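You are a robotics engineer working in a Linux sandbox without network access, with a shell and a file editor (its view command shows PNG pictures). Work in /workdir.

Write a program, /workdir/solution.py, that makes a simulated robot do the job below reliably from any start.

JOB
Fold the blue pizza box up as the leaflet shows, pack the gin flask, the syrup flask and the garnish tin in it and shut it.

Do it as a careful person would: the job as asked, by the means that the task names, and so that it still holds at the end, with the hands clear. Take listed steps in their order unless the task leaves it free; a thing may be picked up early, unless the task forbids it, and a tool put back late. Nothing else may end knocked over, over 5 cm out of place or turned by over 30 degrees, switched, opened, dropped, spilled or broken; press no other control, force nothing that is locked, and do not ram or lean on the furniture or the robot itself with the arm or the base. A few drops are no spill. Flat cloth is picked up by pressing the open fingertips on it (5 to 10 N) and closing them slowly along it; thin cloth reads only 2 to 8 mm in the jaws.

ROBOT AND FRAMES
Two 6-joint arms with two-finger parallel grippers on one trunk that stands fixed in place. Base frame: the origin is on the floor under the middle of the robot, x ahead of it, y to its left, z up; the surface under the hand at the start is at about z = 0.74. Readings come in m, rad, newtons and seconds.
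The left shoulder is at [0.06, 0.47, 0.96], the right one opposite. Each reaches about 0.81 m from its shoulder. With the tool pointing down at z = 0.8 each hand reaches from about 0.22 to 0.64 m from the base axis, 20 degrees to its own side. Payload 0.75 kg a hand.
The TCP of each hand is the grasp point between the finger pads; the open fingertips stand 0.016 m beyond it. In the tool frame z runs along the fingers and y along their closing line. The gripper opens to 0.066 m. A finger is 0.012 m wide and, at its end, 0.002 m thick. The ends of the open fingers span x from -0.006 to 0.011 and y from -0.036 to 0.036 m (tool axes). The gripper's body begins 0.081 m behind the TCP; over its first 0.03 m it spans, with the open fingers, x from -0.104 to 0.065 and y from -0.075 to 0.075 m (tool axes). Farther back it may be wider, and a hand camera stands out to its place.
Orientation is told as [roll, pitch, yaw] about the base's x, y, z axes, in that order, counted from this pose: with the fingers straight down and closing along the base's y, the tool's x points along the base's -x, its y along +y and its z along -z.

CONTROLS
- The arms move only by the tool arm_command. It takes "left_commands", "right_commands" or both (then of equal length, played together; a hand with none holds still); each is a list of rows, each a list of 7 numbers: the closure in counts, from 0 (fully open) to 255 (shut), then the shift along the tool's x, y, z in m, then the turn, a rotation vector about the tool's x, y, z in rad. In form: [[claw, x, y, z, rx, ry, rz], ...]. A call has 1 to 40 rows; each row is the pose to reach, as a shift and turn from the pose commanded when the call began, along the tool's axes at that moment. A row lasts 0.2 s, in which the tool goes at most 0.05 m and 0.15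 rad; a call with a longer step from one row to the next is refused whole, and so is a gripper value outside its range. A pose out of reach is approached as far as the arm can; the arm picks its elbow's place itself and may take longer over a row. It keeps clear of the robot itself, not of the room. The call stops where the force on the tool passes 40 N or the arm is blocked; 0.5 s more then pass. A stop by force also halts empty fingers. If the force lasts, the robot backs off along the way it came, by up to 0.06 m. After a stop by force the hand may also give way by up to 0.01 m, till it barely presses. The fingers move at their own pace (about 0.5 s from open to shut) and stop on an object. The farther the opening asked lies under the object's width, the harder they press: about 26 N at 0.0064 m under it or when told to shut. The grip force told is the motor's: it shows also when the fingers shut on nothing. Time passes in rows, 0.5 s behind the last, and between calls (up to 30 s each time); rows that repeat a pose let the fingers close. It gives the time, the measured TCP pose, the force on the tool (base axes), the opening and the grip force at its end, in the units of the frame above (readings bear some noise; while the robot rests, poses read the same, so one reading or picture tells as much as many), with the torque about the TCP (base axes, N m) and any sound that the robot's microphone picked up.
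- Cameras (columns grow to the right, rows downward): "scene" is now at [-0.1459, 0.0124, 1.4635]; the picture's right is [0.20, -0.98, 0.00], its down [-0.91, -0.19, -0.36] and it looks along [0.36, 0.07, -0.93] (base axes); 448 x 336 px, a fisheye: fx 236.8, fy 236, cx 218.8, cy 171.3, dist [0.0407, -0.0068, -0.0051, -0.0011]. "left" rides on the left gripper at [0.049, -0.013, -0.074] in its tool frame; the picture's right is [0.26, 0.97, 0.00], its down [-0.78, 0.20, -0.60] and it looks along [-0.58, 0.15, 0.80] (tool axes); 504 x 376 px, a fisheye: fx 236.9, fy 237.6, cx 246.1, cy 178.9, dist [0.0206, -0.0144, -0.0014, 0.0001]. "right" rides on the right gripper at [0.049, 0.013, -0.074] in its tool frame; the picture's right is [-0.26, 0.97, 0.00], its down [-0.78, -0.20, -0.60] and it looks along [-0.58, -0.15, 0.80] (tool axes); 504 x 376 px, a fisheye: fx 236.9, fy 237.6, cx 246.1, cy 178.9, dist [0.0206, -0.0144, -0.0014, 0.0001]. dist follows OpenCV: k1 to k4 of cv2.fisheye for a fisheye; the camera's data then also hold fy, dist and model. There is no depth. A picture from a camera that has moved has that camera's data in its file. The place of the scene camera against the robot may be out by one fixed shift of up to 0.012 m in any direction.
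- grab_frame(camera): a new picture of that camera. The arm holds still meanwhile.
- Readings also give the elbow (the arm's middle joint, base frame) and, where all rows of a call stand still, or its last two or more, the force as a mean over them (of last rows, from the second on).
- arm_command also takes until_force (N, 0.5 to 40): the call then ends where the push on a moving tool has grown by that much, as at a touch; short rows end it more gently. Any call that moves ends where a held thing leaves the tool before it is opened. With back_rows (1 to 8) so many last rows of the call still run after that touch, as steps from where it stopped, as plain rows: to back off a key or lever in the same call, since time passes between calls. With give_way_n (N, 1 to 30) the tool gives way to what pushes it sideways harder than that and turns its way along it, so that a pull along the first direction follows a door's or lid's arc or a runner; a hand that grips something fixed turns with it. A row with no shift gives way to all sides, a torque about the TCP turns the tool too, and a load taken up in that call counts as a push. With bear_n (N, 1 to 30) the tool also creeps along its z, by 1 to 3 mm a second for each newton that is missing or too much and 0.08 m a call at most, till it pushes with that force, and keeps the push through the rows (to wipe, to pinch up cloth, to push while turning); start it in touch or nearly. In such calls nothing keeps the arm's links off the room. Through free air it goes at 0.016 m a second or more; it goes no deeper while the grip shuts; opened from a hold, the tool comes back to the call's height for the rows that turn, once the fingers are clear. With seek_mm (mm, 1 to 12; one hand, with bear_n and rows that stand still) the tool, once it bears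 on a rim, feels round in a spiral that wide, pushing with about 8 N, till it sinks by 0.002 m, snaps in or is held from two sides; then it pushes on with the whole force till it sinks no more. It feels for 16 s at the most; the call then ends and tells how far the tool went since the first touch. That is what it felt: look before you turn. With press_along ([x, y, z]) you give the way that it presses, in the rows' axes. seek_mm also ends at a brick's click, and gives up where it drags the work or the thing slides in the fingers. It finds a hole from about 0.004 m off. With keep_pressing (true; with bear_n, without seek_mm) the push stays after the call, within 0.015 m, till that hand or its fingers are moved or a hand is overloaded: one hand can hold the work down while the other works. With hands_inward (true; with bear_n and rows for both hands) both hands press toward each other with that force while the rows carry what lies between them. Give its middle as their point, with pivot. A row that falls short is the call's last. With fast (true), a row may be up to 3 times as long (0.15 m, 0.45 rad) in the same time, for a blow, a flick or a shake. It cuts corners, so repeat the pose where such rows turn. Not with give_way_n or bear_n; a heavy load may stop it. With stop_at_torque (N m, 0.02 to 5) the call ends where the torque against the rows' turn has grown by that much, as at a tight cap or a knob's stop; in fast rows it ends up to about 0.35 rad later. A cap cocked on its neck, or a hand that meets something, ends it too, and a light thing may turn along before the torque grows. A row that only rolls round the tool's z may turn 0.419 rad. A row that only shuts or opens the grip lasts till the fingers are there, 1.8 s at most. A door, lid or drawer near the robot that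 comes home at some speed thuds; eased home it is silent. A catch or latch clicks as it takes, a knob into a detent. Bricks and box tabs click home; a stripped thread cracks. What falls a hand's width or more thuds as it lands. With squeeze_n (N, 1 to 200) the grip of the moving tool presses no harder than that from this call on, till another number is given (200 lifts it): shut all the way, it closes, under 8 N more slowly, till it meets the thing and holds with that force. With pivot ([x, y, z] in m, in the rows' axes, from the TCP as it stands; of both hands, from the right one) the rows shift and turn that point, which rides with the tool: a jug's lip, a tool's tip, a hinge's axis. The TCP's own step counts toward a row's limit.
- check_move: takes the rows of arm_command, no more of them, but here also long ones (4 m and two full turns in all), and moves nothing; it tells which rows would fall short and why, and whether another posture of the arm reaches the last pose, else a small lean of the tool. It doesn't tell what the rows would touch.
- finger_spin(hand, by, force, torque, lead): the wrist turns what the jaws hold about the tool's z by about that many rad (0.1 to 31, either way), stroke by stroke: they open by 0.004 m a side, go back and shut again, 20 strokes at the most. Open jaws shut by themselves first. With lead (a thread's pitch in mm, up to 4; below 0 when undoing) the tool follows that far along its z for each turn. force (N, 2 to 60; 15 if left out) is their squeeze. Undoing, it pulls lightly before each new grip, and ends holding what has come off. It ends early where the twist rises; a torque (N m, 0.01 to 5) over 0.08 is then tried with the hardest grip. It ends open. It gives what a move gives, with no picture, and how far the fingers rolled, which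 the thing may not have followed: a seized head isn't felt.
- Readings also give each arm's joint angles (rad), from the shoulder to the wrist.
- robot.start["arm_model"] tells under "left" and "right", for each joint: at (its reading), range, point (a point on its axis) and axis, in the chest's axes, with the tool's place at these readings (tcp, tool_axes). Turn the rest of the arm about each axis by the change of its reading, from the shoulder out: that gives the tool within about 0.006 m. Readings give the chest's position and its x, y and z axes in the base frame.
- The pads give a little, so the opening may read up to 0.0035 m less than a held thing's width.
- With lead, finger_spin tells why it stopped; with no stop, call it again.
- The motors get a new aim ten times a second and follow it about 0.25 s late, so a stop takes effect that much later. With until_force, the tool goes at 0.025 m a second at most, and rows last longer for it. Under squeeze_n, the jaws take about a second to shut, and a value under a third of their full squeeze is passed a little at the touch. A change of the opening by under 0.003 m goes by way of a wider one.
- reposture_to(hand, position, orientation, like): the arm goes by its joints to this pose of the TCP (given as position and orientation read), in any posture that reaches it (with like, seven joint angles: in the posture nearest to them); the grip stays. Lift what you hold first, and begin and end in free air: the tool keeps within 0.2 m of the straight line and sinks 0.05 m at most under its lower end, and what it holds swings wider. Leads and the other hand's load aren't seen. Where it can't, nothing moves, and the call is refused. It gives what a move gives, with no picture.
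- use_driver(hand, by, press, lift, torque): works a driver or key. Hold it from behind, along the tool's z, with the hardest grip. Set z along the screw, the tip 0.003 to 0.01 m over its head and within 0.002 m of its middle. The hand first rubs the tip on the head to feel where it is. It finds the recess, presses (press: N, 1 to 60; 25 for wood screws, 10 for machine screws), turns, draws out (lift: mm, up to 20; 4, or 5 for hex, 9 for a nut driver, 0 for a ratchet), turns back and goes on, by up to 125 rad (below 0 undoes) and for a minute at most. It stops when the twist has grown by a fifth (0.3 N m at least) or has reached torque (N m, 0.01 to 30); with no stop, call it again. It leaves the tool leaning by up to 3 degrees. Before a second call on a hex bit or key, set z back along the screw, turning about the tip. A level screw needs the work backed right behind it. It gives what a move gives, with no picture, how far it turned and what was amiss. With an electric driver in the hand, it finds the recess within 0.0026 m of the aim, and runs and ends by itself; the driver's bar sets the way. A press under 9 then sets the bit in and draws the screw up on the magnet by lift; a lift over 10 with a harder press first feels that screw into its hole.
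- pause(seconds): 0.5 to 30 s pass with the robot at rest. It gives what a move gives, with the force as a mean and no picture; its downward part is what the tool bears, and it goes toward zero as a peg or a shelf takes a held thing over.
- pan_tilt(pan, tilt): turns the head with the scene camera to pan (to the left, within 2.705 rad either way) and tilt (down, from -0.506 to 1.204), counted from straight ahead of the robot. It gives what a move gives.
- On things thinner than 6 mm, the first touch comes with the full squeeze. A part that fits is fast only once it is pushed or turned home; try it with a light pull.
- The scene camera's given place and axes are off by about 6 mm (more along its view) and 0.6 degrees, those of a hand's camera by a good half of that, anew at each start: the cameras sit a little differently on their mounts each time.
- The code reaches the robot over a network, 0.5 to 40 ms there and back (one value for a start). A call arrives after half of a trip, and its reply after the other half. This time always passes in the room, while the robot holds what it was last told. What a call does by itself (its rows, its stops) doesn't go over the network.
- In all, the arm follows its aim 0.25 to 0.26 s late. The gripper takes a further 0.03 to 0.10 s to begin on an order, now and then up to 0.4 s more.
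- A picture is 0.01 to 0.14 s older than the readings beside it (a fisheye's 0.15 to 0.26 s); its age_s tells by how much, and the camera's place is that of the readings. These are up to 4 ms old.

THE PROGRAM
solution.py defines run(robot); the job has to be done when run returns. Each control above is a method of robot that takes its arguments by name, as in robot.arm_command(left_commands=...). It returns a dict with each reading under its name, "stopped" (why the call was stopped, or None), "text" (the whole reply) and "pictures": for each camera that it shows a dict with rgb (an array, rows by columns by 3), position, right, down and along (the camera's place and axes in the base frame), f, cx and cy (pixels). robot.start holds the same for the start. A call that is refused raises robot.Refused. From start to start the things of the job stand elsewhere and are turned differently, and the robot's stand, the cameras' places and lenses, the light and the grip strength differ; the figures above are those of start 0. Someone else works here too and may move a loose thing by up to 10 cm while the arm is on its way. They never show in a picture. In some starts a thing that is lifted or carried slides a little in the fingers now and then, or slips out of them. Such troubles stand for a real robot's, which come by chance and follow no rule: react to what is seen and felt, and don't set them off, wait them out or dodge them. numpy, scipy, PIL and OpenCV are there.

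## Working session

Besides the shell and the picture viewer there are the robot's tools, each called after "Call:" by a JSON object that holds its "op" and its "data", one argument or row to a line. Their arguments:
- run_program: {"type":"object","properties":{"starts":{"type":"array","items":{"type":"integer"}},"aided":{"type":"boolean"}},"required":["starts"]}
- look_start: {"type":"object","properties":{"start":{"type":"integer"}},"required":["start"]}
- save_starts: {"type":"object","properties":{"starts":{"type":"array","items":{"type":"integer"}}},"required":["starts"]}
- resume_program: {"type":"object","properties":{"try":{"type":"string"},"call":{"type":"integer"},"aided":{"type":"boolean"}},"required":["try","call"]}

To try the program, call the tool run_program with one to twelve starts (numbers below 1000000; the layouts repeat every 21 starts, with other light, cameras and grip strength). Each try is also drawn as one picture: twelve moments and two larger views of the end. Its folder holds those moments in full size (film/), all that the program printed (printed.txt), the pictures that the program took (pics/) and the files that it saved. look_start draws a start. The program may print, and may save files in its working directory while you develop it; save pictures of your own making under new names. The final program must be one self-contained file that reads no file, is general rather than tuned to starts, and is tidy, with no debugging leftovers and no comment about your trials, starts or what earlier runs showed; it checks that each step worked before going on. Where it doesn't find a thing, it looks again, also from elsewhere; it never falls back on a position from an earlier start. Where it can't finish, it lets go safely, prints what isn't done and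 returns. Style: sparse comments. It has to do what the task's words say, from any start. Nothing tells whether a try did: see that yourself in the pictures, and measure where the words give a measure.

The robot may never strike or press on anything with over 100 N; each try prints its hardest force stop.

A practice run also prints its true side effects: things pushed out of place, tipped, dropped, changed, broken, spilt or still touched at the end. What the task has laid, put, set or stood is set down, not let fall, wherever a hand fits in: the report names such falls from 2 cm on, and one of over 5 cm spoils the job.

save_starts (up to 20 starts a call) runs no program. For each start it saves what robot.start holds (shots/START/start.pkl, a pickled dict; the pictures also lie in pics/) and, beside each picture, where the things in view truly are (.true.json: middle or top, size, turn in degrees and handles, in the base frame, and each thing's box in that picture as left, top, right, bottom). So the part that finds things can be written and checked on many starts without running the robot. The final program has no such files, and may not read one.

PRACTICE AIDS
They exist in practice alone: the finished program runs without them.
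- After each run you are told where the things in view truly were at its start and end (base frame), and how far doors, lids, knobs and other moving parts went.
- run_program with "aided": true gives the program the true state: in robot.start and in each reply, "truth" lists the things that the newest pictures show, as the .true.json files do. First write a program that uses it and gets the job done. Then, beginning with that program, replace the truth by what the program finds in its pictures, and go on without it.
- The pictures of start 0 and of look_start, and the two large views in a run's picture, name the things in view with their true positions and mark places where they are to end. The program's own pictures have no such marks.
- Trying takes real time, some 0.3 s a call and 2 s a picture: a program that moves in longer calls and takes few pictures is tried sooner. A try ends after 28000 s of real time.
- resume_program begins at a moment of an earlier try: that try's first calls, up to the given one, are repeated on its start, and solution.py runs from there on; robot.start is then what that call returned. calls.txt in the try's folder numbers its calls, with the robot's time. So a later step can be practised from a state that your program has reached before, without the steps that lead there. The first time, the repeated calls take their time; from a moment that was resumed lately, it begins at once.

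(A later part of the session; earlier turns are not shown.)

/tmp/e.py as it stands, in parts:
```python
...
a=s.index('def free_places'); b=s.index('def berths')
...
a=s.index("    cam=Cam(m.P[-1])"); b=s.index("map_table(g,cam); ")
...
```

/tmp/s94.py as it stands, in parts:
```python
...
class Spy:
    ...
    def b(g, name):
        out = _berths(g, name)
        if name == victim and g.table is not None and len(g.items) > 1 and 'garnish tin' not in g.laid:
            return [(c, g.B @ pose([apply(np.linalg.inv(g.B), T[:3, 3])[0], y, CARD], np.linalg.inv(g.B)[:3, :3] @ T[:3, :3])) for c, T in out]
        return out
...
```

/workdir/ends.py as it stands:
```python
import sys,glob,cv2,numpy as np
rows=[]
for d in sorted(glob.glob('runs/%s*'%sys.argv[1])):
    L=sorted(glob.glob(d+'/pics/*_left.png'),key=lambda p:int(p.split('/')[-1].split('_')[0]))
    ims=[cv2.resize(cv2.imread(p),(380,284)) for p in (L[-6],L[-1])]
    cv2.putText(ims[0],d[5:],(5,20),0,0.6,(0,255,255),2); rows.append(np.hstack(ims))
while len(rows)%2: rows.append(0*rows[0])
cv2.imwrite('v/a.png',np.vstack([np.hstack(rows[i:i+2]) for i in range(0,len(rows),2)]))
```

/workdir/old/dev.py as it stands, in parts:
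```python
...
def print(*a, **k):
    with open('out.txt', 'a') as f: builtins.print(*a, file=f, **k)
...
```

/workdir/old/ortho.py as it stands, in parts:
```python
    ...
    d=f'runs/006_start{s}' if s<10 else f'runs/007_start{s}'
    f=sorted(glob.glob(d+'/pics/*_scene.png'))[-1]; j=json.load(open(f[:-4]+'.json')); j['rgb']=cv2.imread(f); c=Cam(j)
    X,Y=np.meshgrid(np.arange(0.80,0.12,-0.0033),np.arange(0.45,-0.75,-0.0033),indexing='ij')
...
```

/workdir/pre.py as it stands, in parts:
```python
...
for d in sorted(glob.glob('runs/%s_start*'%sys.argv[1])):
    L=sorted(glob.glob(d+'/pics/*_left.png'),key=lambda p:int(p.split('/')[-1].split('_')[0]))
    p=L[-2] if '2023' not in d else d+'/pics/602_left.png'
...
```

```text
truly, at the end (base frame, m): blue pizza box middle [0.361, -0.034, 0.741], turned -180.0 degrees; blue pizza box inside top [0.361, -0.036, 0.743], turned -180.0 degrees; blue pizza box wall top middle [0.36, 0.059, 0.793], turned to 81.9 degrees (shut 90.0, open 0.0); blue pizza box front wall middle [0.36, 0.063, 0.767], turned to 89.5 degrees (shut 90.0, open 0.0); blue pizza box inner wall middle [0.36, 0.055, 0.768], turned to 97.2 degrees (shut 90.0, open 0.0); blue pizza box back wall middle [0.361, -0.131, 0.767], turned to 90.5 degrees (shut 90.0, open 0.0)
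truly, parts that move: blue pizza box right side turns from 90 (shut) to 0 (open) degrees: 0 at the start, 0 to 153.2 on the way, 91.5 at the end; blue pizza box inner wall turns from 90 (shut) to 0 (open) degrees: 0 at the start, 0 to 109.6 on the way, 97.2 at the end; blue pizza box right front ear turns from 90 (shut) to 0 (open) degrees: -0 at the start, -52.9 to 144.4 on the way, 89.6 at the end; blue pizza box wall top turns from 90 (shut) to 0 (open) degrees: -0 at the start, -0.3 to 98.4 on the way, 81.9 at the end; blue pizza box right back ear turns from 90 (shut) to 0 (open) degrees: 0 at the start, -52.9 to 154.8 on the way, 92.1 at the end; blue pizza box front wall turns from 90 (shut) to 0 (open) degrees: -0 at the start, -3.2 to 90.5 on the way, 89.5 at the end; blue pizza box back wall turns from 90 (shut) to 0 (open) degrees: -0 at the start, -2.6 to 90.6 on the way, 90.5 at the end; blue pizza box left front ear turns from 90 (shut) to 0 (open) degrees: -0 at the start, -73.5 to 142.8 on the way, 89.6 at the end
The box is folded, packed and shut.

start 2040: the program ran to its end; ended at 964 s after 500 calls; force stops 0; side effects: none; picture: runs/102_start2040/film.png
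truly, at the start (base frame, m): blue pizza box middle [0.352, -0.12, 0.741], turned 174.0 degrees; gin flask middle [0.299, 0.174, 0.751], turned 25.0 degrees; blue pizza box inside top [0.352, -0.122, 0.743], turned 174.0 degrees; syrup flask middle [0.47, 0.218, 0.751], turned -167.0 degrees; garnish tin middle [0.309, 0.311, 0.752], turned 52.0 degrees; blue pizza box right side middle [0.236, -0.108, 0.741], turned to 0.0 degrees (shut 90.0, open 0.0); blue pizza box right front ear middle [0.248, 0.014, 0.741], turned to -0.0 degrees (shut 90.0, open 0.0); blue pizza box front wall middle [0.365, 0.002, 0.741], turned to -0.0 degrees (shut 90.0, open 0.0); blue pizza box wall top middle [0.368, 0.03, 0.741], turned to -0.0 degrees (shut 90.0, open 0.0); blue pizza box inner wall middle [0.371, 0.059, 0.741], turned to 0.0 degrees (shut 90.0, open 0.0); blue pizza box right back ear middle [0.223, -0.229, 0.741], turned to 0.0 degrees (shut 90.0, open 0.0); blue pizza box back wall middle [0.34, -0.242, 0.741], turned to -0.0 degrees (shut 90.0, open 0.0); blue pizza box left side middle [0.469, -0.132, 0.741], turned to 0.0 degrees (shut 90.0, open 0.0); blue pizza box left front ear middle [0.481, -0.01, 0.741], turned to -0.0 degrees (shut 90.0, open 0.0); siphon spout middle [0.442, 0.53, 0.778], turned -90.0 degrees; blue pizza box left back ear middle [0.456, -0.253, 0.741], turned to 0.0 degrees (shut 90.0, open 0.0)
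truly, at the end (base frame, m): blue pizza box middle [0.362, -0.041, 0.741], turned -179.0 degrees; blue pizza box inside top [0.362, -0.043, 0.743], turned -179.0 degrees; blue pizza box wall top middle [0.36, 0.052, 0.793], turned to 80.8 degrees (shut 90.0, open 0.0); blue pizza box front wall middle [0.36, 0.056, 0.767], turned to 89.5 degrees (shut 90.0, open 0.0); blue pizza box inner wall middle [0.36, 0.048, 0.768], turned to 98.3 degrees (shut 90.0, open 0.0); blue pizza box back wall middle [0.364, -0.138, 0.767], turned to 90.5 degrees (shut 90.0, open 0.0); siphon spout middle [0.442, 0.53, 0.778], turned -90.0 degrees
truly, parts that move: blue pizza box right side turns from 90 (shut) to 0 (open) degrees: 0 at the start, 0 to 154.4 on the way, 91.4 at the end; blue pizza box right front ear turns from 90 (shut) to 0 (open) degrees: -0 at the start, -57.1 to 143.9 on the way, 89.6 at the end; blue pizza box front wall turns from 90 (shut) to 0 (open) degrees: -0 at the start, -3.8 to 90.5 on the way, 89.5 at the end; blue pizza box wall top turns from 90 (shut) to 0 (open) degrees: -0 at the start, -0.2 to 98.1 on the way, 80.8 at the end; blue pizza box inner wall turns from 90 (shut) to 0 (open) degrees: 0 at the start, 0 to 110.3 on the way, 98.3 at the end; blue pizza box right back ear turns from 90 (shut) to 0 (open) degrees: 0 at the start, -57 to 154.8 on the way, 92.1 at the end; blue pizza box back wall turns from 90 (shut) to 0 (open) degrees: -0 at the start, -2.6 to 90.6 on the way, 90.5 at the end; blue pizza box left side turns from 90 (shut) to 0 (open) degrees: 0 at the start, 0 to 159.7 on the way, 90.8 at the end
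The box is folded, packed and shut.

start 2041: the program ran to its end; ended at 1052 s after 557 calls; force stops 1, the hardest at 40 N; side effects: none; picture: runs/102_start2041/film.png
truly, at the start (base frame, m): blue pizza box middle [0.473, -0.176, 0.741], turned -161.0 degrees; gin flask middle [0.304, 0.15, 0.751], turned -132.0 degrees; blue pizza box inside top [0.474, -0.177, 0.743], turned -161.0 degrees; syrup flask middle [0.417, 0.061, 0.751], turned -45.0 degrees; garnish tin middle [0.536, 0.184, 0.752], turned 85.0 degrees; blue pizza box right side middle [0.362, -0.214, 0.741], turned to 0.0 degrees (shut 90.0, open 0.0); blue pizza box right back ear middle [0.402, -0.329, 0.741], turned to 0.0 degrees (shut 90.0, open 0.0); blue pizza box back wall middle [0.513, -0.291, 0.741], turned to -0.0 degrees (shut 90.0, open 0.0); blue pizza box inner wall middle [0.414, -0.006, 0.741], turned to 0.0 degrees (shut 90.0, open 0.0); blue pizza box wall top middle [0.424, -0.033, 0.741], turned to -0.0 degrees (shut 90.0, open 0.0); blue pizza box right front ear middle [0.322, -0.098, 0.741], turned to -0.0 degrees (shut 90.0, open 0.0); blue pizza box front wall middle [0.433, -0.06, 0.741], turned to -0.0 degrees (shut 90.0, open 0.0); blue pizza box left side middle [0.584, -0.137, 0.741], turned to 0.0 degrees (shut 90.0, open 0.0); blue pizza box left back ear middle [0.624, -0.252, 0.741], turned to 0.0 degrees (shut 90.0, open 0.0); blue pizza box right lid wing middle [0.451, -0.44, 0.741], turned to 0.0 degrees (shut 90.0, open 0.0); blue pizza box lid middle [0.551, -0.402, 0.741], turned to 0.0 degrees (shut 90.0, open 0.0)
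truly, at the end (base frame, m): blue pizza box middle [0.363, -0.037, 0.741], turned -180.0 degrees; blue pizza box inside top [0.363, -0.038, 0.743], turned -180.0 degrees; blue pizza box wall top middle [0.363, 0.057, 0.793], turned to 81.7 degrees (shut 90.0, open 0.0); blue pizza box front wall middle [0.363, 0.06, 0.767], turned to 89.5 degrees (shut 90.0, open 0.0); blue pizza box inner wall middle [0.363, 0.053, 0.768], turned to 97.4 degrees (shut 90.0, open 0.0); siphon spout middle [0.492, 0.43, 0.778], turned -90.0 degrees; riser tube middle [0.49, 0.53, 0.831], turned -90.0 degrees; blue pizza box back wall middle [0.364, -0.133, 0.767], turned to 90.5 degrees (shut 90.0, open 0.0); soda charger middle [0.49, 0.48, 0.778], turned -90.0 degrees
truly, parts that move: blue pizza box right side turns from 90 (shut) to 0 (open) degrees: 0 at the start, 0 to 156.2 on the way, 91.4 at the end; blue pizza box right back ear turns from 90 (shut) to 0 (open) degrees: 0 at the start, -64.1 to 155.1 on the way, 92.3 at the end; blue pizza box back wall turns from 90 (shut) to 0 (open) degrees: -0 at the start, -2.7 to 90.6 on the way, 90.5 at the end; blue pizza box inner wall turns from 90 (shut) to 0 (open) degrees: 0 at the start, 0 to 110 on the way, 97.4 at the end; blue pizza box wall top turns from 90 (shut) to 0 (open) degrees: -0 at the start, -0.2 to 98.5 on the way, 81.7 at the end; blue pizza box right front ear turns from 90 (shut) to 0 (open) degrees: -0 at the start, -64.1 to 143.6 on the way, 89.6 at the end; blue pizza box front wall turns from 90 (shut) to 0 (open) degrees: -0 at the start, -4.2 to 90.5 on the way, 89.5 at the end; blue pizza box left side turns from 90 (shut) to 0 (open) degrees: 0 at the start, 0 to 159.7 on the way, 90.3 at the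 end
The box is folded, packed and shut.

start 2042: the program ran to its end; ended at 1134 s after 599 calls; force stops 2, the hardest at 40 N; side effects: none; picture: runs/102_start2042/film.png
truly, at the start (base frame, m): blue pizza box middle [0.405, -0.28, 0.741], turned 159.0 degrees; gin flask middle [0.436, 0.019, 0.751], turned 70.0 degrees; blue pizza box inside top [0.405, -0.282, 0.743], turned 159.0 degrees; syrup flask middle [0.577, 0.044, 0.751], turned -108.0 degrees; garnish tin middle [0.573, -0.047, 0.752], turned -20.0 degrees; blue pizza box right side middle [0.295, -0.239, 0.741], turned to 0.0 degrees (shut 90.0, open 0.0); blue pizza box back wall middle [0.362, -0.395, 0.741], turned to -0.0 degrees (shut 90.0, open 0.0); blue pizza box left side middle [0.515, -0.322, 0.741], turned to 0.0 degrees (shut 90.0, open 0.0); blue pizza box front wall middle [0.448, -0.166, 0.741], turned to -0.0 degrees (shut 90.0, open 0.0); blue pizza box right back ear middle [0.253, -0.353, 0.741], turned to 0.0 degrees (shut 90.0, open 0.0); blue pizza box wall top middle [0.458, -0.139, 0.741], turned to -0.0 degrees (shut 90.0, open 0.0); blue pizza box right front ear middle [0.339, -0.125, 0.741], turned to -0.0 degrees (shut 90.0, open 0.0); blue pizza box left back ear middle [0.472, -0.435, 0.741], turned to 0.0 degrees (shut 90.0, open 0.0); blue pizza box left front ear middle [0.558, -0.207, 0.741], turned to -0.0 degrees (shut 90.0, open 0.0); blue pizza box inner wall middle [0.468, -0.112, 0.741], turned to 0.0 degrees (shut 90.0, open 0.0); blue pizza box lid middle [0.321, -0.504, 0.741], turned to 0.0 degrees (shut 90.0, open 0.0)
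truly, at the end (base frame, m): blue pizza box middle [0.35, -0.027, 0.741], turned -178.0 degrees; blue pizza box inside top [0.35, -0.029, 0.743], turned -178.0 degrees; blue pizza box wall top middle [0.346, 0.066, 0.793], turned to 80.0 degrees (shut 90.0, open 0.0); blue pizza box front wall middle [0.346, 0.07, 0.767], turned to 89.5 degrees (shut 90.0, open 0.0); blue pizza box inner wall middle [0.346, 0.063, 0.769], turned to 99.1 degrees (shut 90.0, open 0.0); siphon spout middle [0.542, 0.33, 0.778], turned -90.0 degrees
truly, parts that move: blue pizza box right side turns from 90 (shut) to 0 (open) degrees: 0 at the start, 0 to 160.7 on the way, 91.5 at the end; blue pizza box back wall turns from 90 (shut) to 0 (open) degrees: -0 at the start, -2.5 to 90.6 on the way, 88.2 at the end; blue pizza box left side turns from 90 (shut) to 0 (open) degrees: 0 at the start, 0 to 154.6 on the way, 89.9 at the end; blue pizza box front wall turns from 90 (shut) to 0 (open) degrees: -0 at the start, -4.6 to 90.5 on the way, 89.5 at the end; blue pizza box right back ear turns from 90 (shut) to 0 (open) degrees: 0 at the start, -77.2 to 154.1 on the way, 91.5 at the end; blue pizza box wall top turns from 90 (shut) to 0 (open) degrees: -0 at the start, -0.1 to 98.9 on the way, 80 at the end; blue pizza box right front ear turns from 90 (shut) to 0 (open) degrees: -0 at the start, -77.2 to 144 on the way, 89.6 at the end; blue pizza box left back ear turns from 90 (shut) to 0 (open) degrees: 0 at the start, -58.3 to 155.9 on the way, 92.6 at the end
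Could not lay the blank ready this time: stopped in row 7 (right hand): the force on the tool passed its limit at 40 N (the readings are from after the stop); the commanded pose is now the measured one.
The box is folded, packed and shut.

start 2043: the program ran to its end; ended at 1095 s after 574 calls; force stops 1, the hardest at 40 N; side effects: none; picture: runs/102_start2043/film.png
truly, at the start (base frame, m): blue pizza box middle [0.345, -0.154, 0.741], turned -151.0 degrees; gin flask middle [0.403, 0.103, 0.751], turned 162.0 degrees; blue pizza box inside top [0.346, -0.155, 0.743], turned -151.0 degrees; syrup flask middle [0.566, -0.017, 0.751], turned -108.0 degrees; garnish tin middle [0.49, 0.144, 0.752], turned -61.0 degrees; blue pizza box left front ear middle [0.387, 0.01, 0.741], turned to -0.0 degrees (shut 90.0, open 0.0); blue pizza box inner wall middle [0.257, 0.003, 0.741], turned to 0.0 degrees (shut 90.0, open 0.0); blue pizza box wall top middle [0.271, -0.022, 0.741], turned to -0.0 degrees (shut 90.0, open 0.0); blue pizza box front wall middle [0.285, -0.047, 0.741], turned to -0.0 degrees (shut 90.0, open 0.0); blue pizza box right side middle [0.243, -0.211, 0.741], turned to 0.0 degrees (shut 90.0, open 0.0); blue pizza box back wall middle [0.405, -0.26, 0.741], turned to -0.0 degrees (shut 90.0, open 0.0); blue pizza box right front ear middle [0.183, -0.104, 0.741], turned to -0.0 degrees (shut 90.0, open 0.0); blue pizza box left side middle [0.447, -0.096, 0.741], turned to 0.0 degrees (shut 90.0, open 0.0); blue pizza box right back ear middle [0.303, -0.317, 0.741], turned to 0.0 degrees (shut 90.0, open 0.0); blue pizza box left back ear middle [0.507, -0.202, 0.741], turned to 0.0 degrees (shut 90.0, open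 0.0); siphon spout middle [0.492, 0.38, 0.778], turned -90.0 degrees
truly, at the end (base frame, m): blue pizza box middle [0.36, -0.042, 0.741], turned -179.0 degrees; blue pizza box inside top [0.36, -0.044, 0.743], turned -179.0 degrees; blue pizza box wall top middle [0.357, 0.052, 0.793], turned to 82.0 degrees (shut 90.0, open 0.0); riser tube middle [0.49, 0.48, 0.831], turned -90.0 degrees; siphon spout middle [0.492, 0.38, 0.778], turned -90.0 degrees; blue pizza box front wall middle [0.357, 0.055, 0.767], turned to 89.5 degrees (shut 90.0, open 0.0); blue pizza box inner wall middle [0.358, 0.048, 0.768], turned to 97.2 degrees (shut 90.0, open 0.0); soda charger middle [0.49, 0.43, 0.778], turned -90.0 degrees; blue pizza box back wall middle [0.362, -0.138, 0.767], turned to 90.5 degrees (shut 90.0, open 0.0); drying block middle [0.49, 0.43, 0.76], turned -90.0 degrees
truly, parts that move: blue pizza box left front ear turns from 90 (shut) to 0 (open) degrees: -0 at the start, -75.5 to 144.1 on the way, 89.6 at the end; blue pizza box inner wall turns from 90 (shut) to 0 (open) degrees: 0 at the start, 0 to 109.5 on the way, 97.2 at the end; blue pizza box wall top turns from 90 (shut) to 0 (open) degrees: -0 at the start, -0.3 to 98.5 on the way, 82 at the end; blue pizza box front wall turns from 90 (shut) to 0 (open) degrees: -0 at the start, -4.4 to 90.5 on the way, 89.5 at the end; blue pizza box right side turns from 90 (shut) to 0 (open) degrees: 0 at the start, 0 to 155 on the way, 89.9 at the end; blue pizza box back wall turns from 90 (shut) to 0 (open) degrees: -0 at the start, -2.7 to 90.6 on the way, 90.5 at the end; blue pizza box right front ear turns from 90 (shut) to 0 (open) degrees: -0 at the start, -59.5 to 144 on the way, 89.6 at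 the end; blue pizza box left side turns from 90 (shut) to 0 (open) degrees: 0 at the start, 0 to 160.1 on the way, 89.7 at the end
Could not lay the blank ready this time: the left hand missed its hold.
Could not pack the syrup flask this time: the syrup flask slipped from the fingers.
The box is folded, packed and shut.

start 2060: the program ran to its end; ended at 1027 s after 553 calls; force stops 2, the hardest at 40 N; side effects: none; picture: runs/102_start2060/film.png
truly, at the start (base frame, m): blue pizza box middle [0.329, -0.241, 0.741], turned 172.0 degrees; gin flask middle [0.393, 0.144, 0.751], turned 102.0 degrees; blue pizza box inside top [0.328, -0.243, 0.743], turned 172.0 degrees; syrup flask middle [0.372, 0.036, 0.751], turned 99.0 degrees; garnish tin middle [0.528, 0.018, 0.752], turned -57.0 degrees; blue pizza box left side middle [0.445, -0.257, 0.741], turned to 0.0 degrees (shut 90.0, open 0.0); blue pizza box left back ear middle [0.427, -0.378, 0.741], turned to 0.0 degrees (shut 90.0, open 0.0); blue pizza box back wall middle [0.311, -0.362, 0.741], turned to -0.0 degrees (shut 90.0, open 0.0); blue pizza box left front ear middle [0.462, -0.136, 0.741], turned to -0.0 degrees (shut 90.0, open 0.0); blue pizza box front wall middle [0.346, -0.12, 0.741], turned to -0.0 degrees (shut 90.0, open 0.0); blue pizza box right side middle [0.213, -0.224, 0.741], turned to 0.0 degrees (shut 90.0, open 0.0); blue pizza box left lid wing middle [0.4, -0.496, 0.741], turned to 0.0 degrees (shut 90.0, open 0.0); blue pizza box wall top middle [0.35, -0.091, 0.741], turned to -0.0 degrees (shut 90.0, open 0.0); blue pizza box right back ear middle [0.196, -0.345, 0.741], turned to 0.0 degrees (shut 90.0, open 0.0); blue pizza box lid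 middle [0.295, -0.478, 0.741], turned to 0.0 degrees (shut 90.0, open 0.0); blue pizza box inner wall middle [0.354, -0.063, 0.741], turned to 0.0 degrees (shut 90.0, open 0.0)
truly, at the end (base frame, m): blue pizza box middle [0.359, -0.036, 0.741], turned 178.0 degrees; blue pizza box inside top [0.359, -0.038, 0.743], turned 178.0 degrees; blue pizza box wall top middle [0.363, 0.057, 0.793], turned to 81.6 degrees (shut 90.0, open 0.0); riser tube middle [0.49, 0.48, 0.831], turned -90.0 degrees; siphon spout middle [0.492, 0.38, 0.778], turned -90.0 degrees; blue pizza box front wall middle [0.364, 0.061, 0.767], turned to 89.5 degrees (shut 90.0, open 0.0); blue pizza box inner wall middle [0.363, 0.053, 0.768], turned to 97.5 degrees (shut 90.0, open 0.0); soda charger middle [0.49, 0.43, 0.778], turned -90.0 degrees; blue pizza box back wall middle [0.355, -0.132, 0.767], turned to 90.5 degrees (shut 90.0, open 0.0); drying block middle [0.49, 0.43, 0.76], turned -90.0 degrees
truly, parts that move: blue pizza box left side turns from 90 (shut) to 0 (open) degrees: 0 at the start, 0 to 161 on the way, 89.9 at the end; blue pizza box left back ear turns from 90 (shut) to 0 (open) degrees: 0 at the start, -78.2 to 156 on the way, 92.6 at the end; blue pizza box back wall turns from 90 (shut) to 0 (open) degrees: -0 at the start, -2.7 to 90.6 on the way, 90.5 at the end; blue pizza box left front ear turns from 90 (shut) to 0 (open) degrees: -0 at the start, -78.2 to 141.4 on the way, 89.6 at the end; blue pizza box front wall turns from 90 (shut) to 0 (open) degrees: -0 at the start, -4.3 to 90.5 on the way, 89.5 at the end; blue pizza box right side turns from 90 (shut) to 0 (open) degrees: 0 at the start, 0 to 158.7 on the way, 91.3 at the end; blue pizza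 box left lid wing turns from 90 (shut) to 0 (open) degrees: 0 at the start, 0 to 111.7 on the way, 88 at the end; blue pizza box wall top turns from 90 (shut) to 0 (open) degrees: -0 at the start, -0.2 to 98.2 on the way, 81.6 at the end
The box is folded, packed and shut.
```

```bash
cd /workdir && python3 ends.py 102 && ls runs/102_start2042 runs/102_start2042/film; ls runs/102_start2042/pics | tail -12
```

```text
runs/102_start2042:
calls.txt
film
film.png
pics
printed.txt
solution.py

runs/102_start2042/film:
00_0s.png
01_29s.png
02_79s.png
03_121s.png
04_204s.png
05_294s.png
06_423s.png
07_553s.png
08_632s.png
09_780s.png
10_925s.png
11_1134s.png
608_left.json
608_left.png
619_left.json
619_left.png
634_left.json
634_left.png
640_left.json
640_left.png
645_left.json
645_left.png
650_left.json
650_left.png
```

View /workdir/v/a.png

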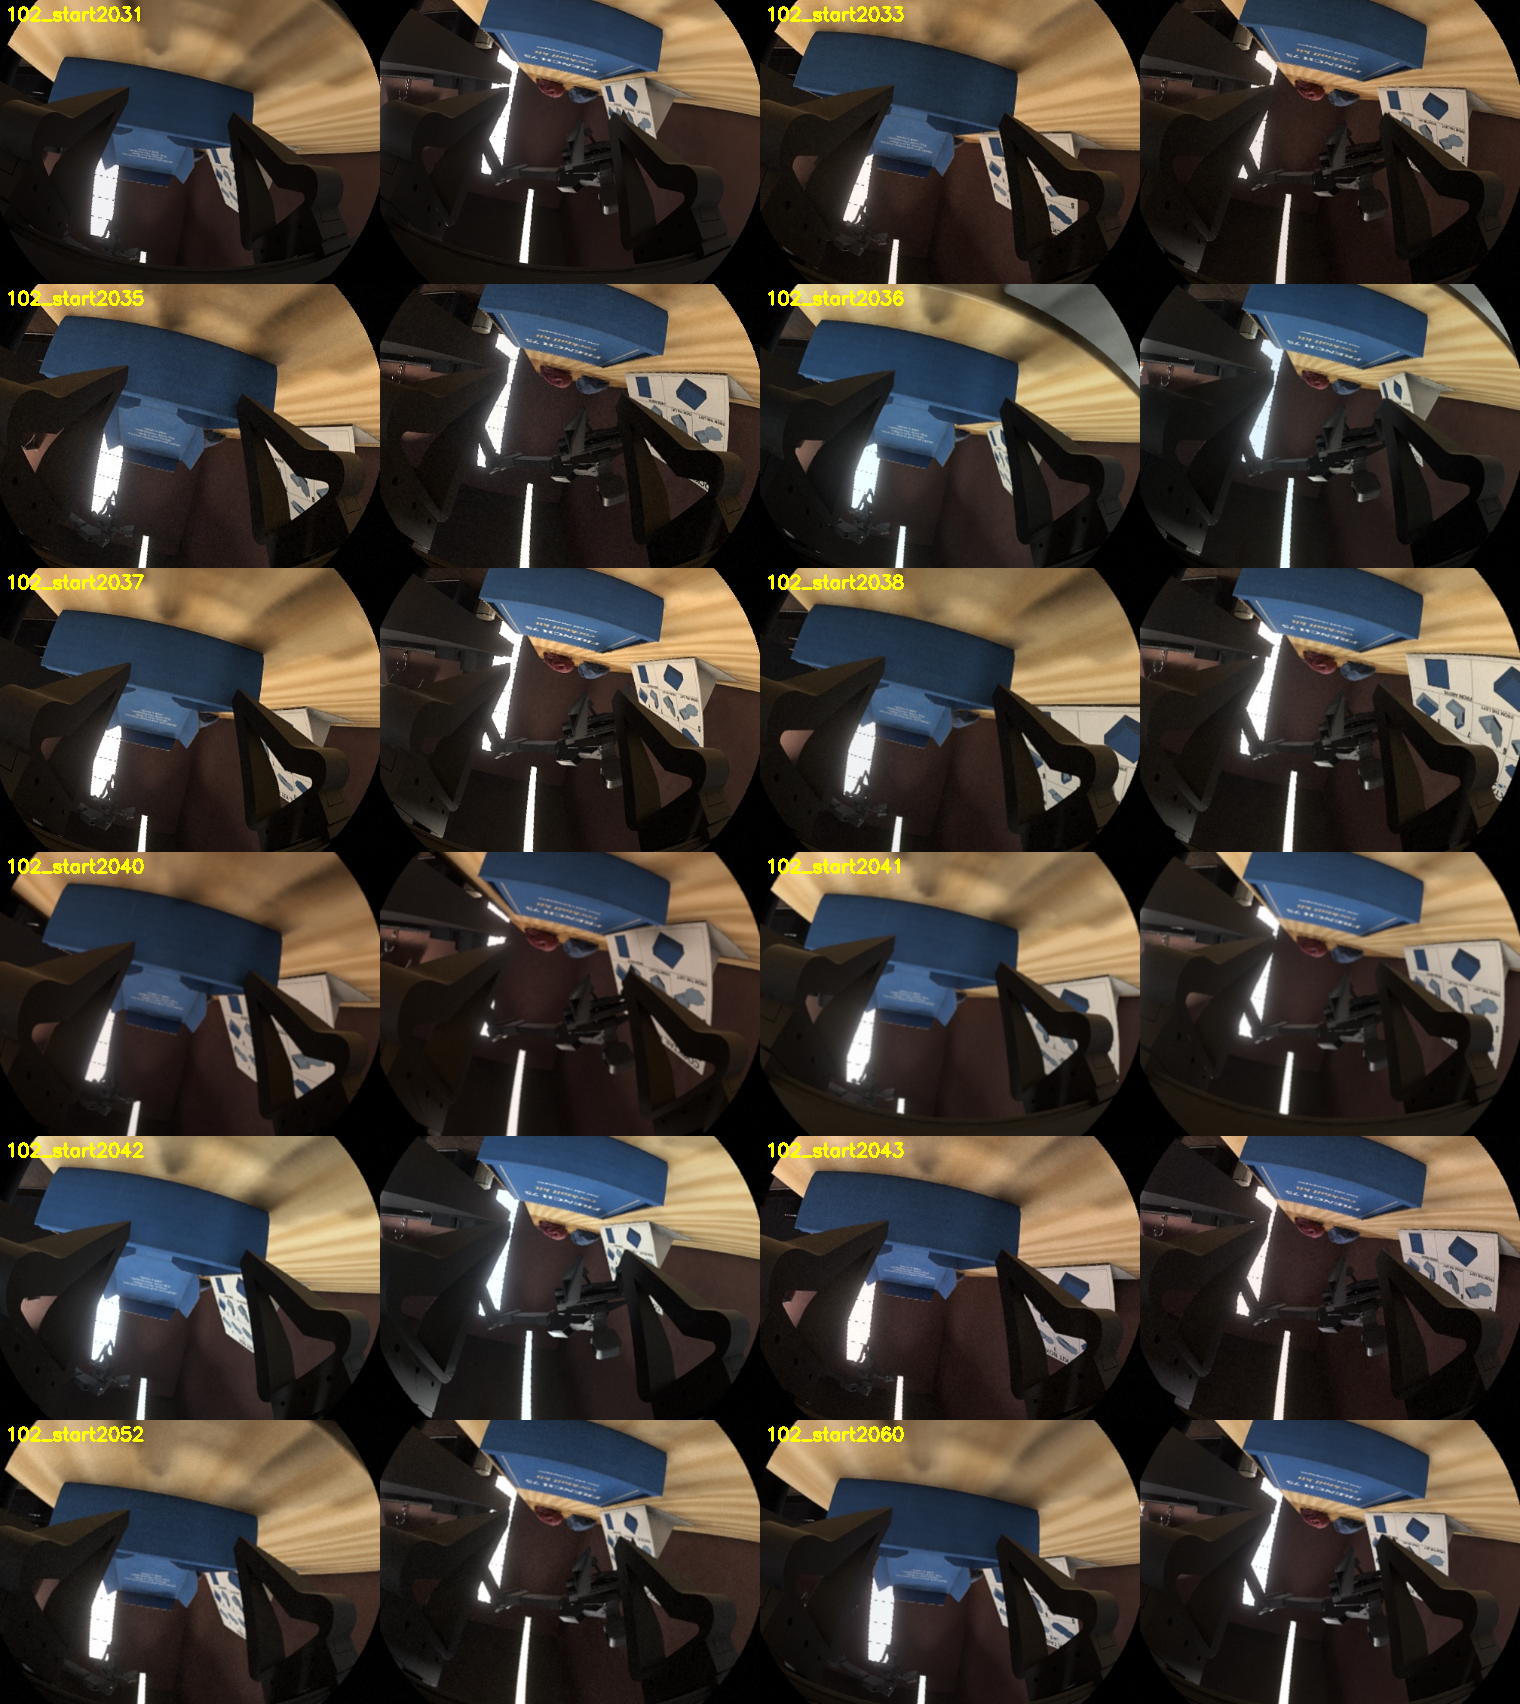

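View /workdir/runs/102_start2042/film.png

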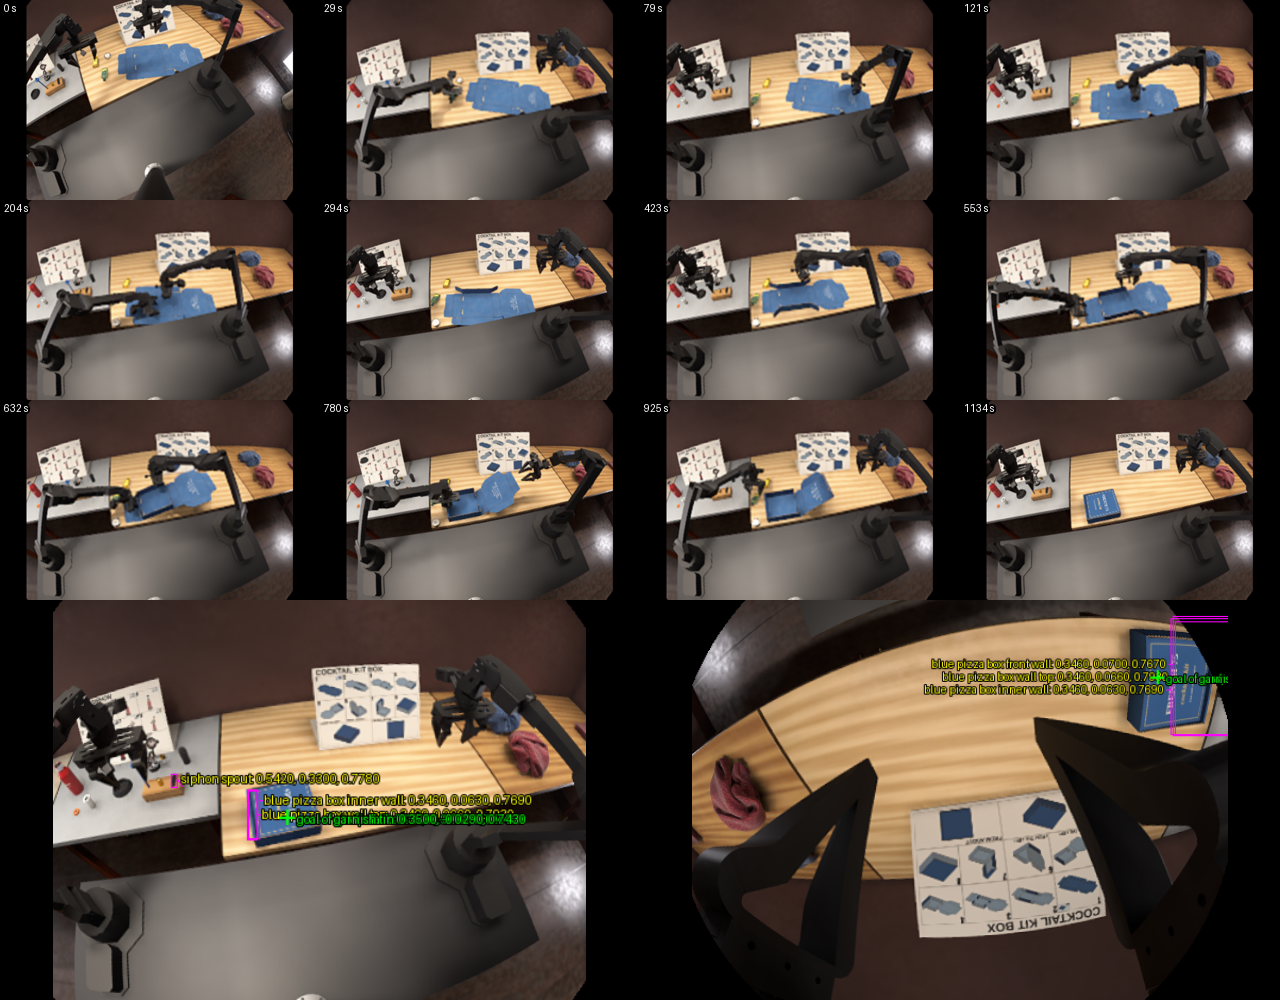

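```bash
cd /workdir && python3 - <<'E'
import glob,cv2,numpy as np
rows=[]
num=lambda p:int(p.split('/')[-1].split('_')[0])
for d in sorted(glob.glob('runs/102_*')):
    S=sorted(glob.glob(d+'/pics/*_scene.png'),key=num)
    L=sorted(glob.glob(d+'/pics/*_left.png'),key=num)
    e=cv2.imread(sorted(glob.glob(d+'/film/*.png'))[-1]); h,w=e.shape[:2]
    e=cv2.resize(e[int(.3*h):int(.75*h),int(.2*w):int(.8*w)],(380,214),interpolation=cv2.INTER_CUBIC)
    o=[cv2.resize(cv2.imread(p),(287,214)) for p in (L[-7],L[-5])]
    cv2.putText(e,d[-4:],(5,20),0,0.6,(0,255,255),2); rows.append(np.hstack([e]+o))
cv2.imwrite('v/b.png',np.vstack([np.hstack(rows[i:i+2]) for i in range(0,12,2)]))
E
cmp solution.py runs/102_start2042/solution.py && cmp solution.py good/final_102.py && echo same; grep -n "#" solution.py | cut -c1-170; grep -n "open(\|pickle\|truth" solution.py
```

```text
same
285:# For each joint: the lag by friction and by weight in rad, and how it gives in rad per N m.
507:            # Card that brushes the jaws counts as a lost load, and the joints' friction as force, so the move goes on.
534:# The open fingers' outlines in a hand camera's picture, in pixels from its centre.
1006:# Where both arms reach the box best for each fold: x, y and turn. The box's own x points to its far side, its y to its front.
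1430:    # An ear that stands out would meet the rising wall edge on.
1520:    # Face on, the flap's angle does not show, so the hand looks from above.
1647:            # The flap's edge may stand on the wall, and slides off it only without a load.
1937:    # After a flask has come down too near the front wall, the hand aims farther back.
1972:# Each step: its name, the test that it is done, and the work, which goes back to a fold that has not held.
```

View /workdir/v/b.png

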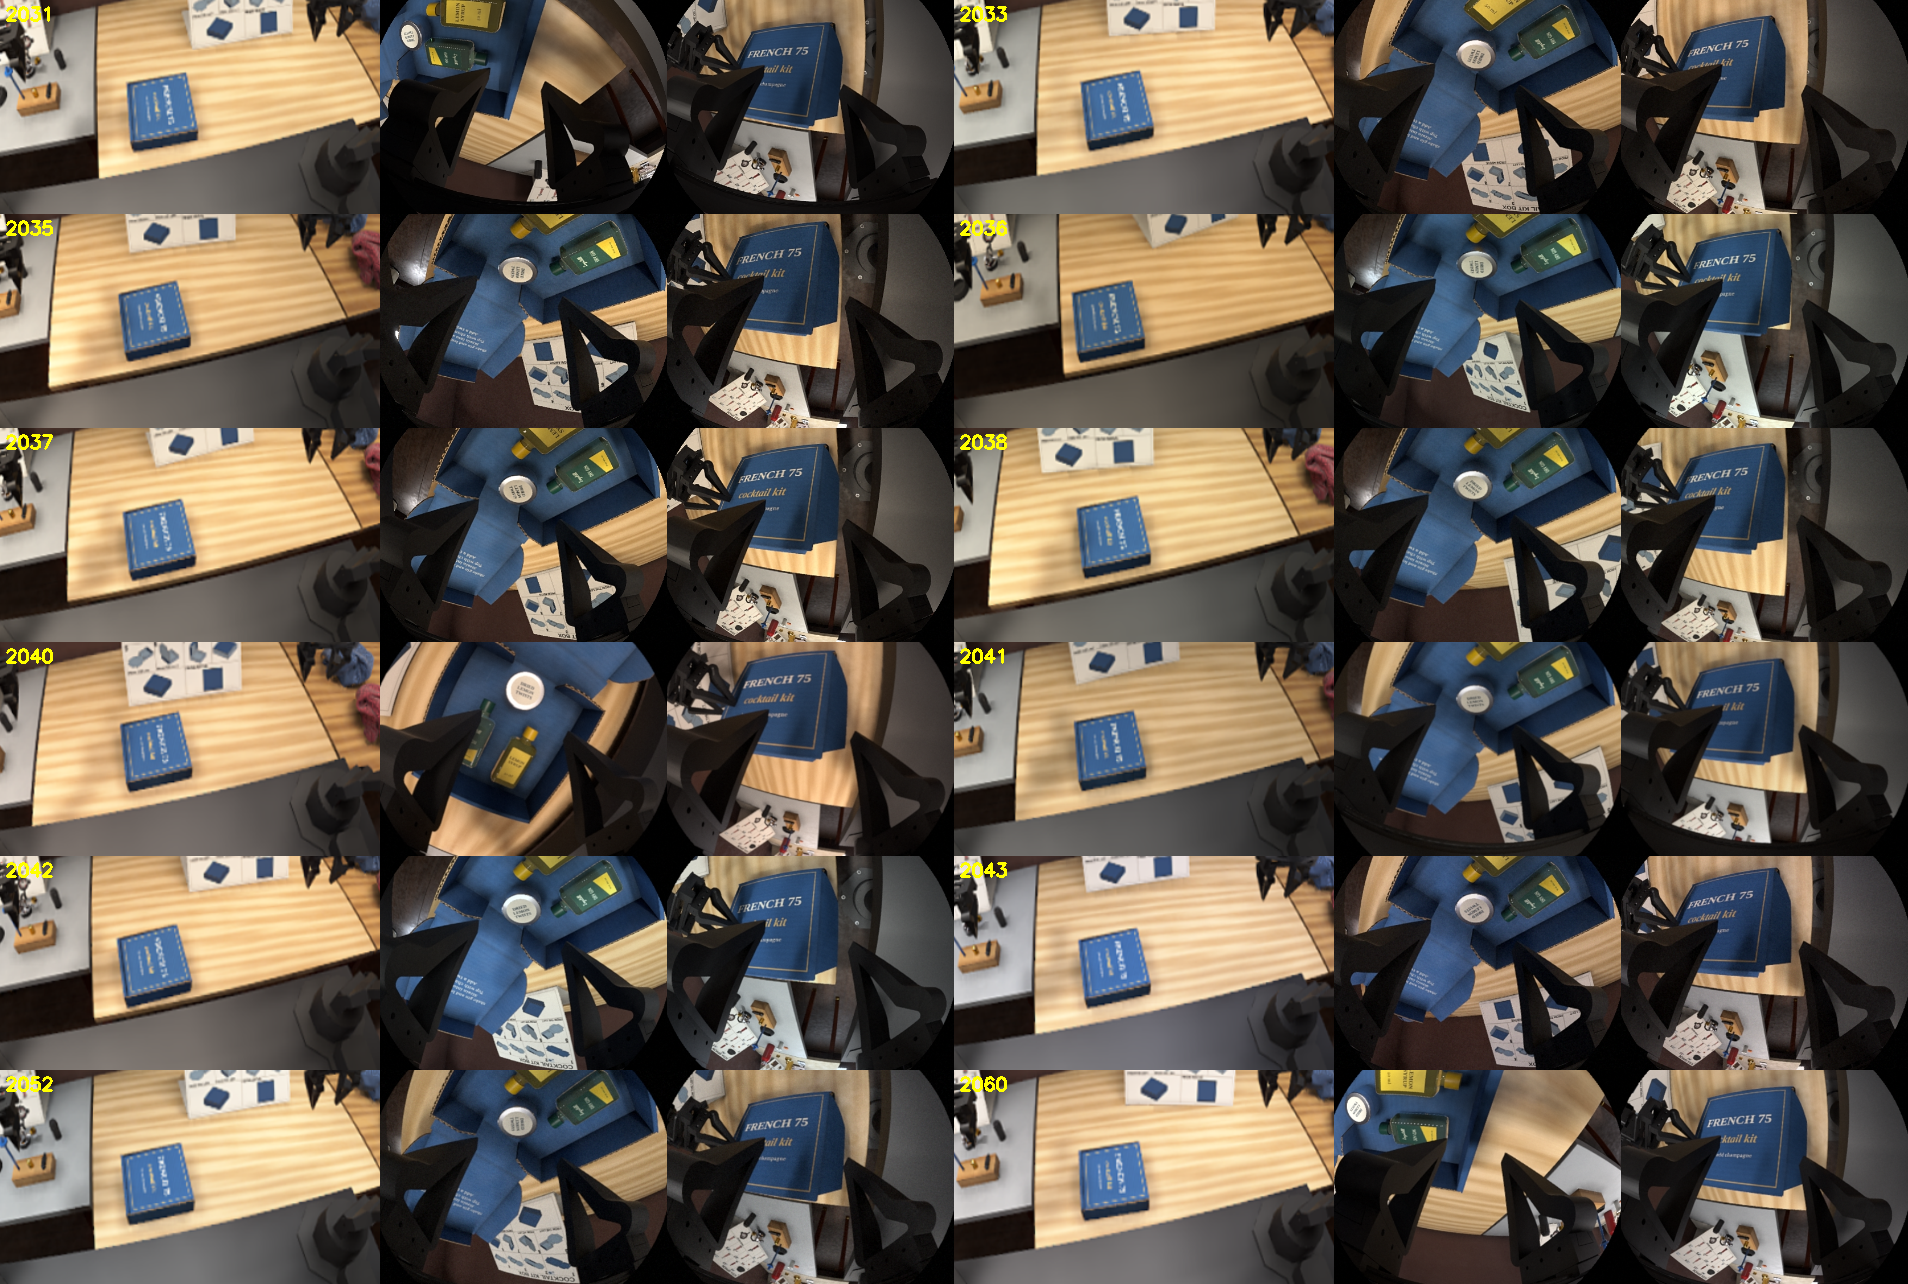

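```bash
cd /workdir && python3 - <<'E'
import glob
for d in sorted(glob.glob('runs/102_*'))+['runs/101_start2031']:
    L=[l.split() for l in open(d+'/calls.txt') if l[0].isdigit()]
    P=[(int(b[0]),round(float(b[1])-float(a[1]),1)) for a,b in zip(L,L[1:]) if b[3]=='pause']
    print(d[5:],'side folds:',[p for p in P if 11.9<=p[1]<13.5],'cracks:',[p[0] for p in P if 5.9<=p[1]<6.6])
E
```

```text
102_start2031 side folds: [(154, 12.5), (232, 12.5)] cracks: [199, 350]
102_start2033 side folds: [(125, 12.6), (183, 12.6)] cracks: [282]
102_start2035 side folds: [(113, 12.5), (172, 12.6)] cracks: [140, 269]
102_start2036 side folds: [(177, 12.5), (237, 12.5)] cracks: [203, 387]
102_start2037 side folds: [(79, 12.5), (138, 12.5)] cracks: [105, 237]
102_start2038 side folds: [(114, 12.6), (172, 12.5)] cracks: [140, 269]
102_start2040 side folds: [(69, 12.6), (129, 12.5)] cracks: [96]
102_start2041 side folds: [(138, 12.5), (199, 12.5)] cracks: [165, 297]
102_start2042 side folds: [(125, 12.5), (158, 12.5), (220, 12.5)] cracks: [187, 318]
102_start2043 side folds: [(133, 12.6), (192, 12.5)] cracks: [159, 291]
102_start2052 side folds: [(154, 12.5), (188, 12.5), (246, 12.5)] cracks: [214, 344]
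102_start2060 side folds: [(118, 12.5), (179, 12.5)] cracks: [144, 277]
101_start2031 side folds: [(208, 12.5)] cracks: []
```

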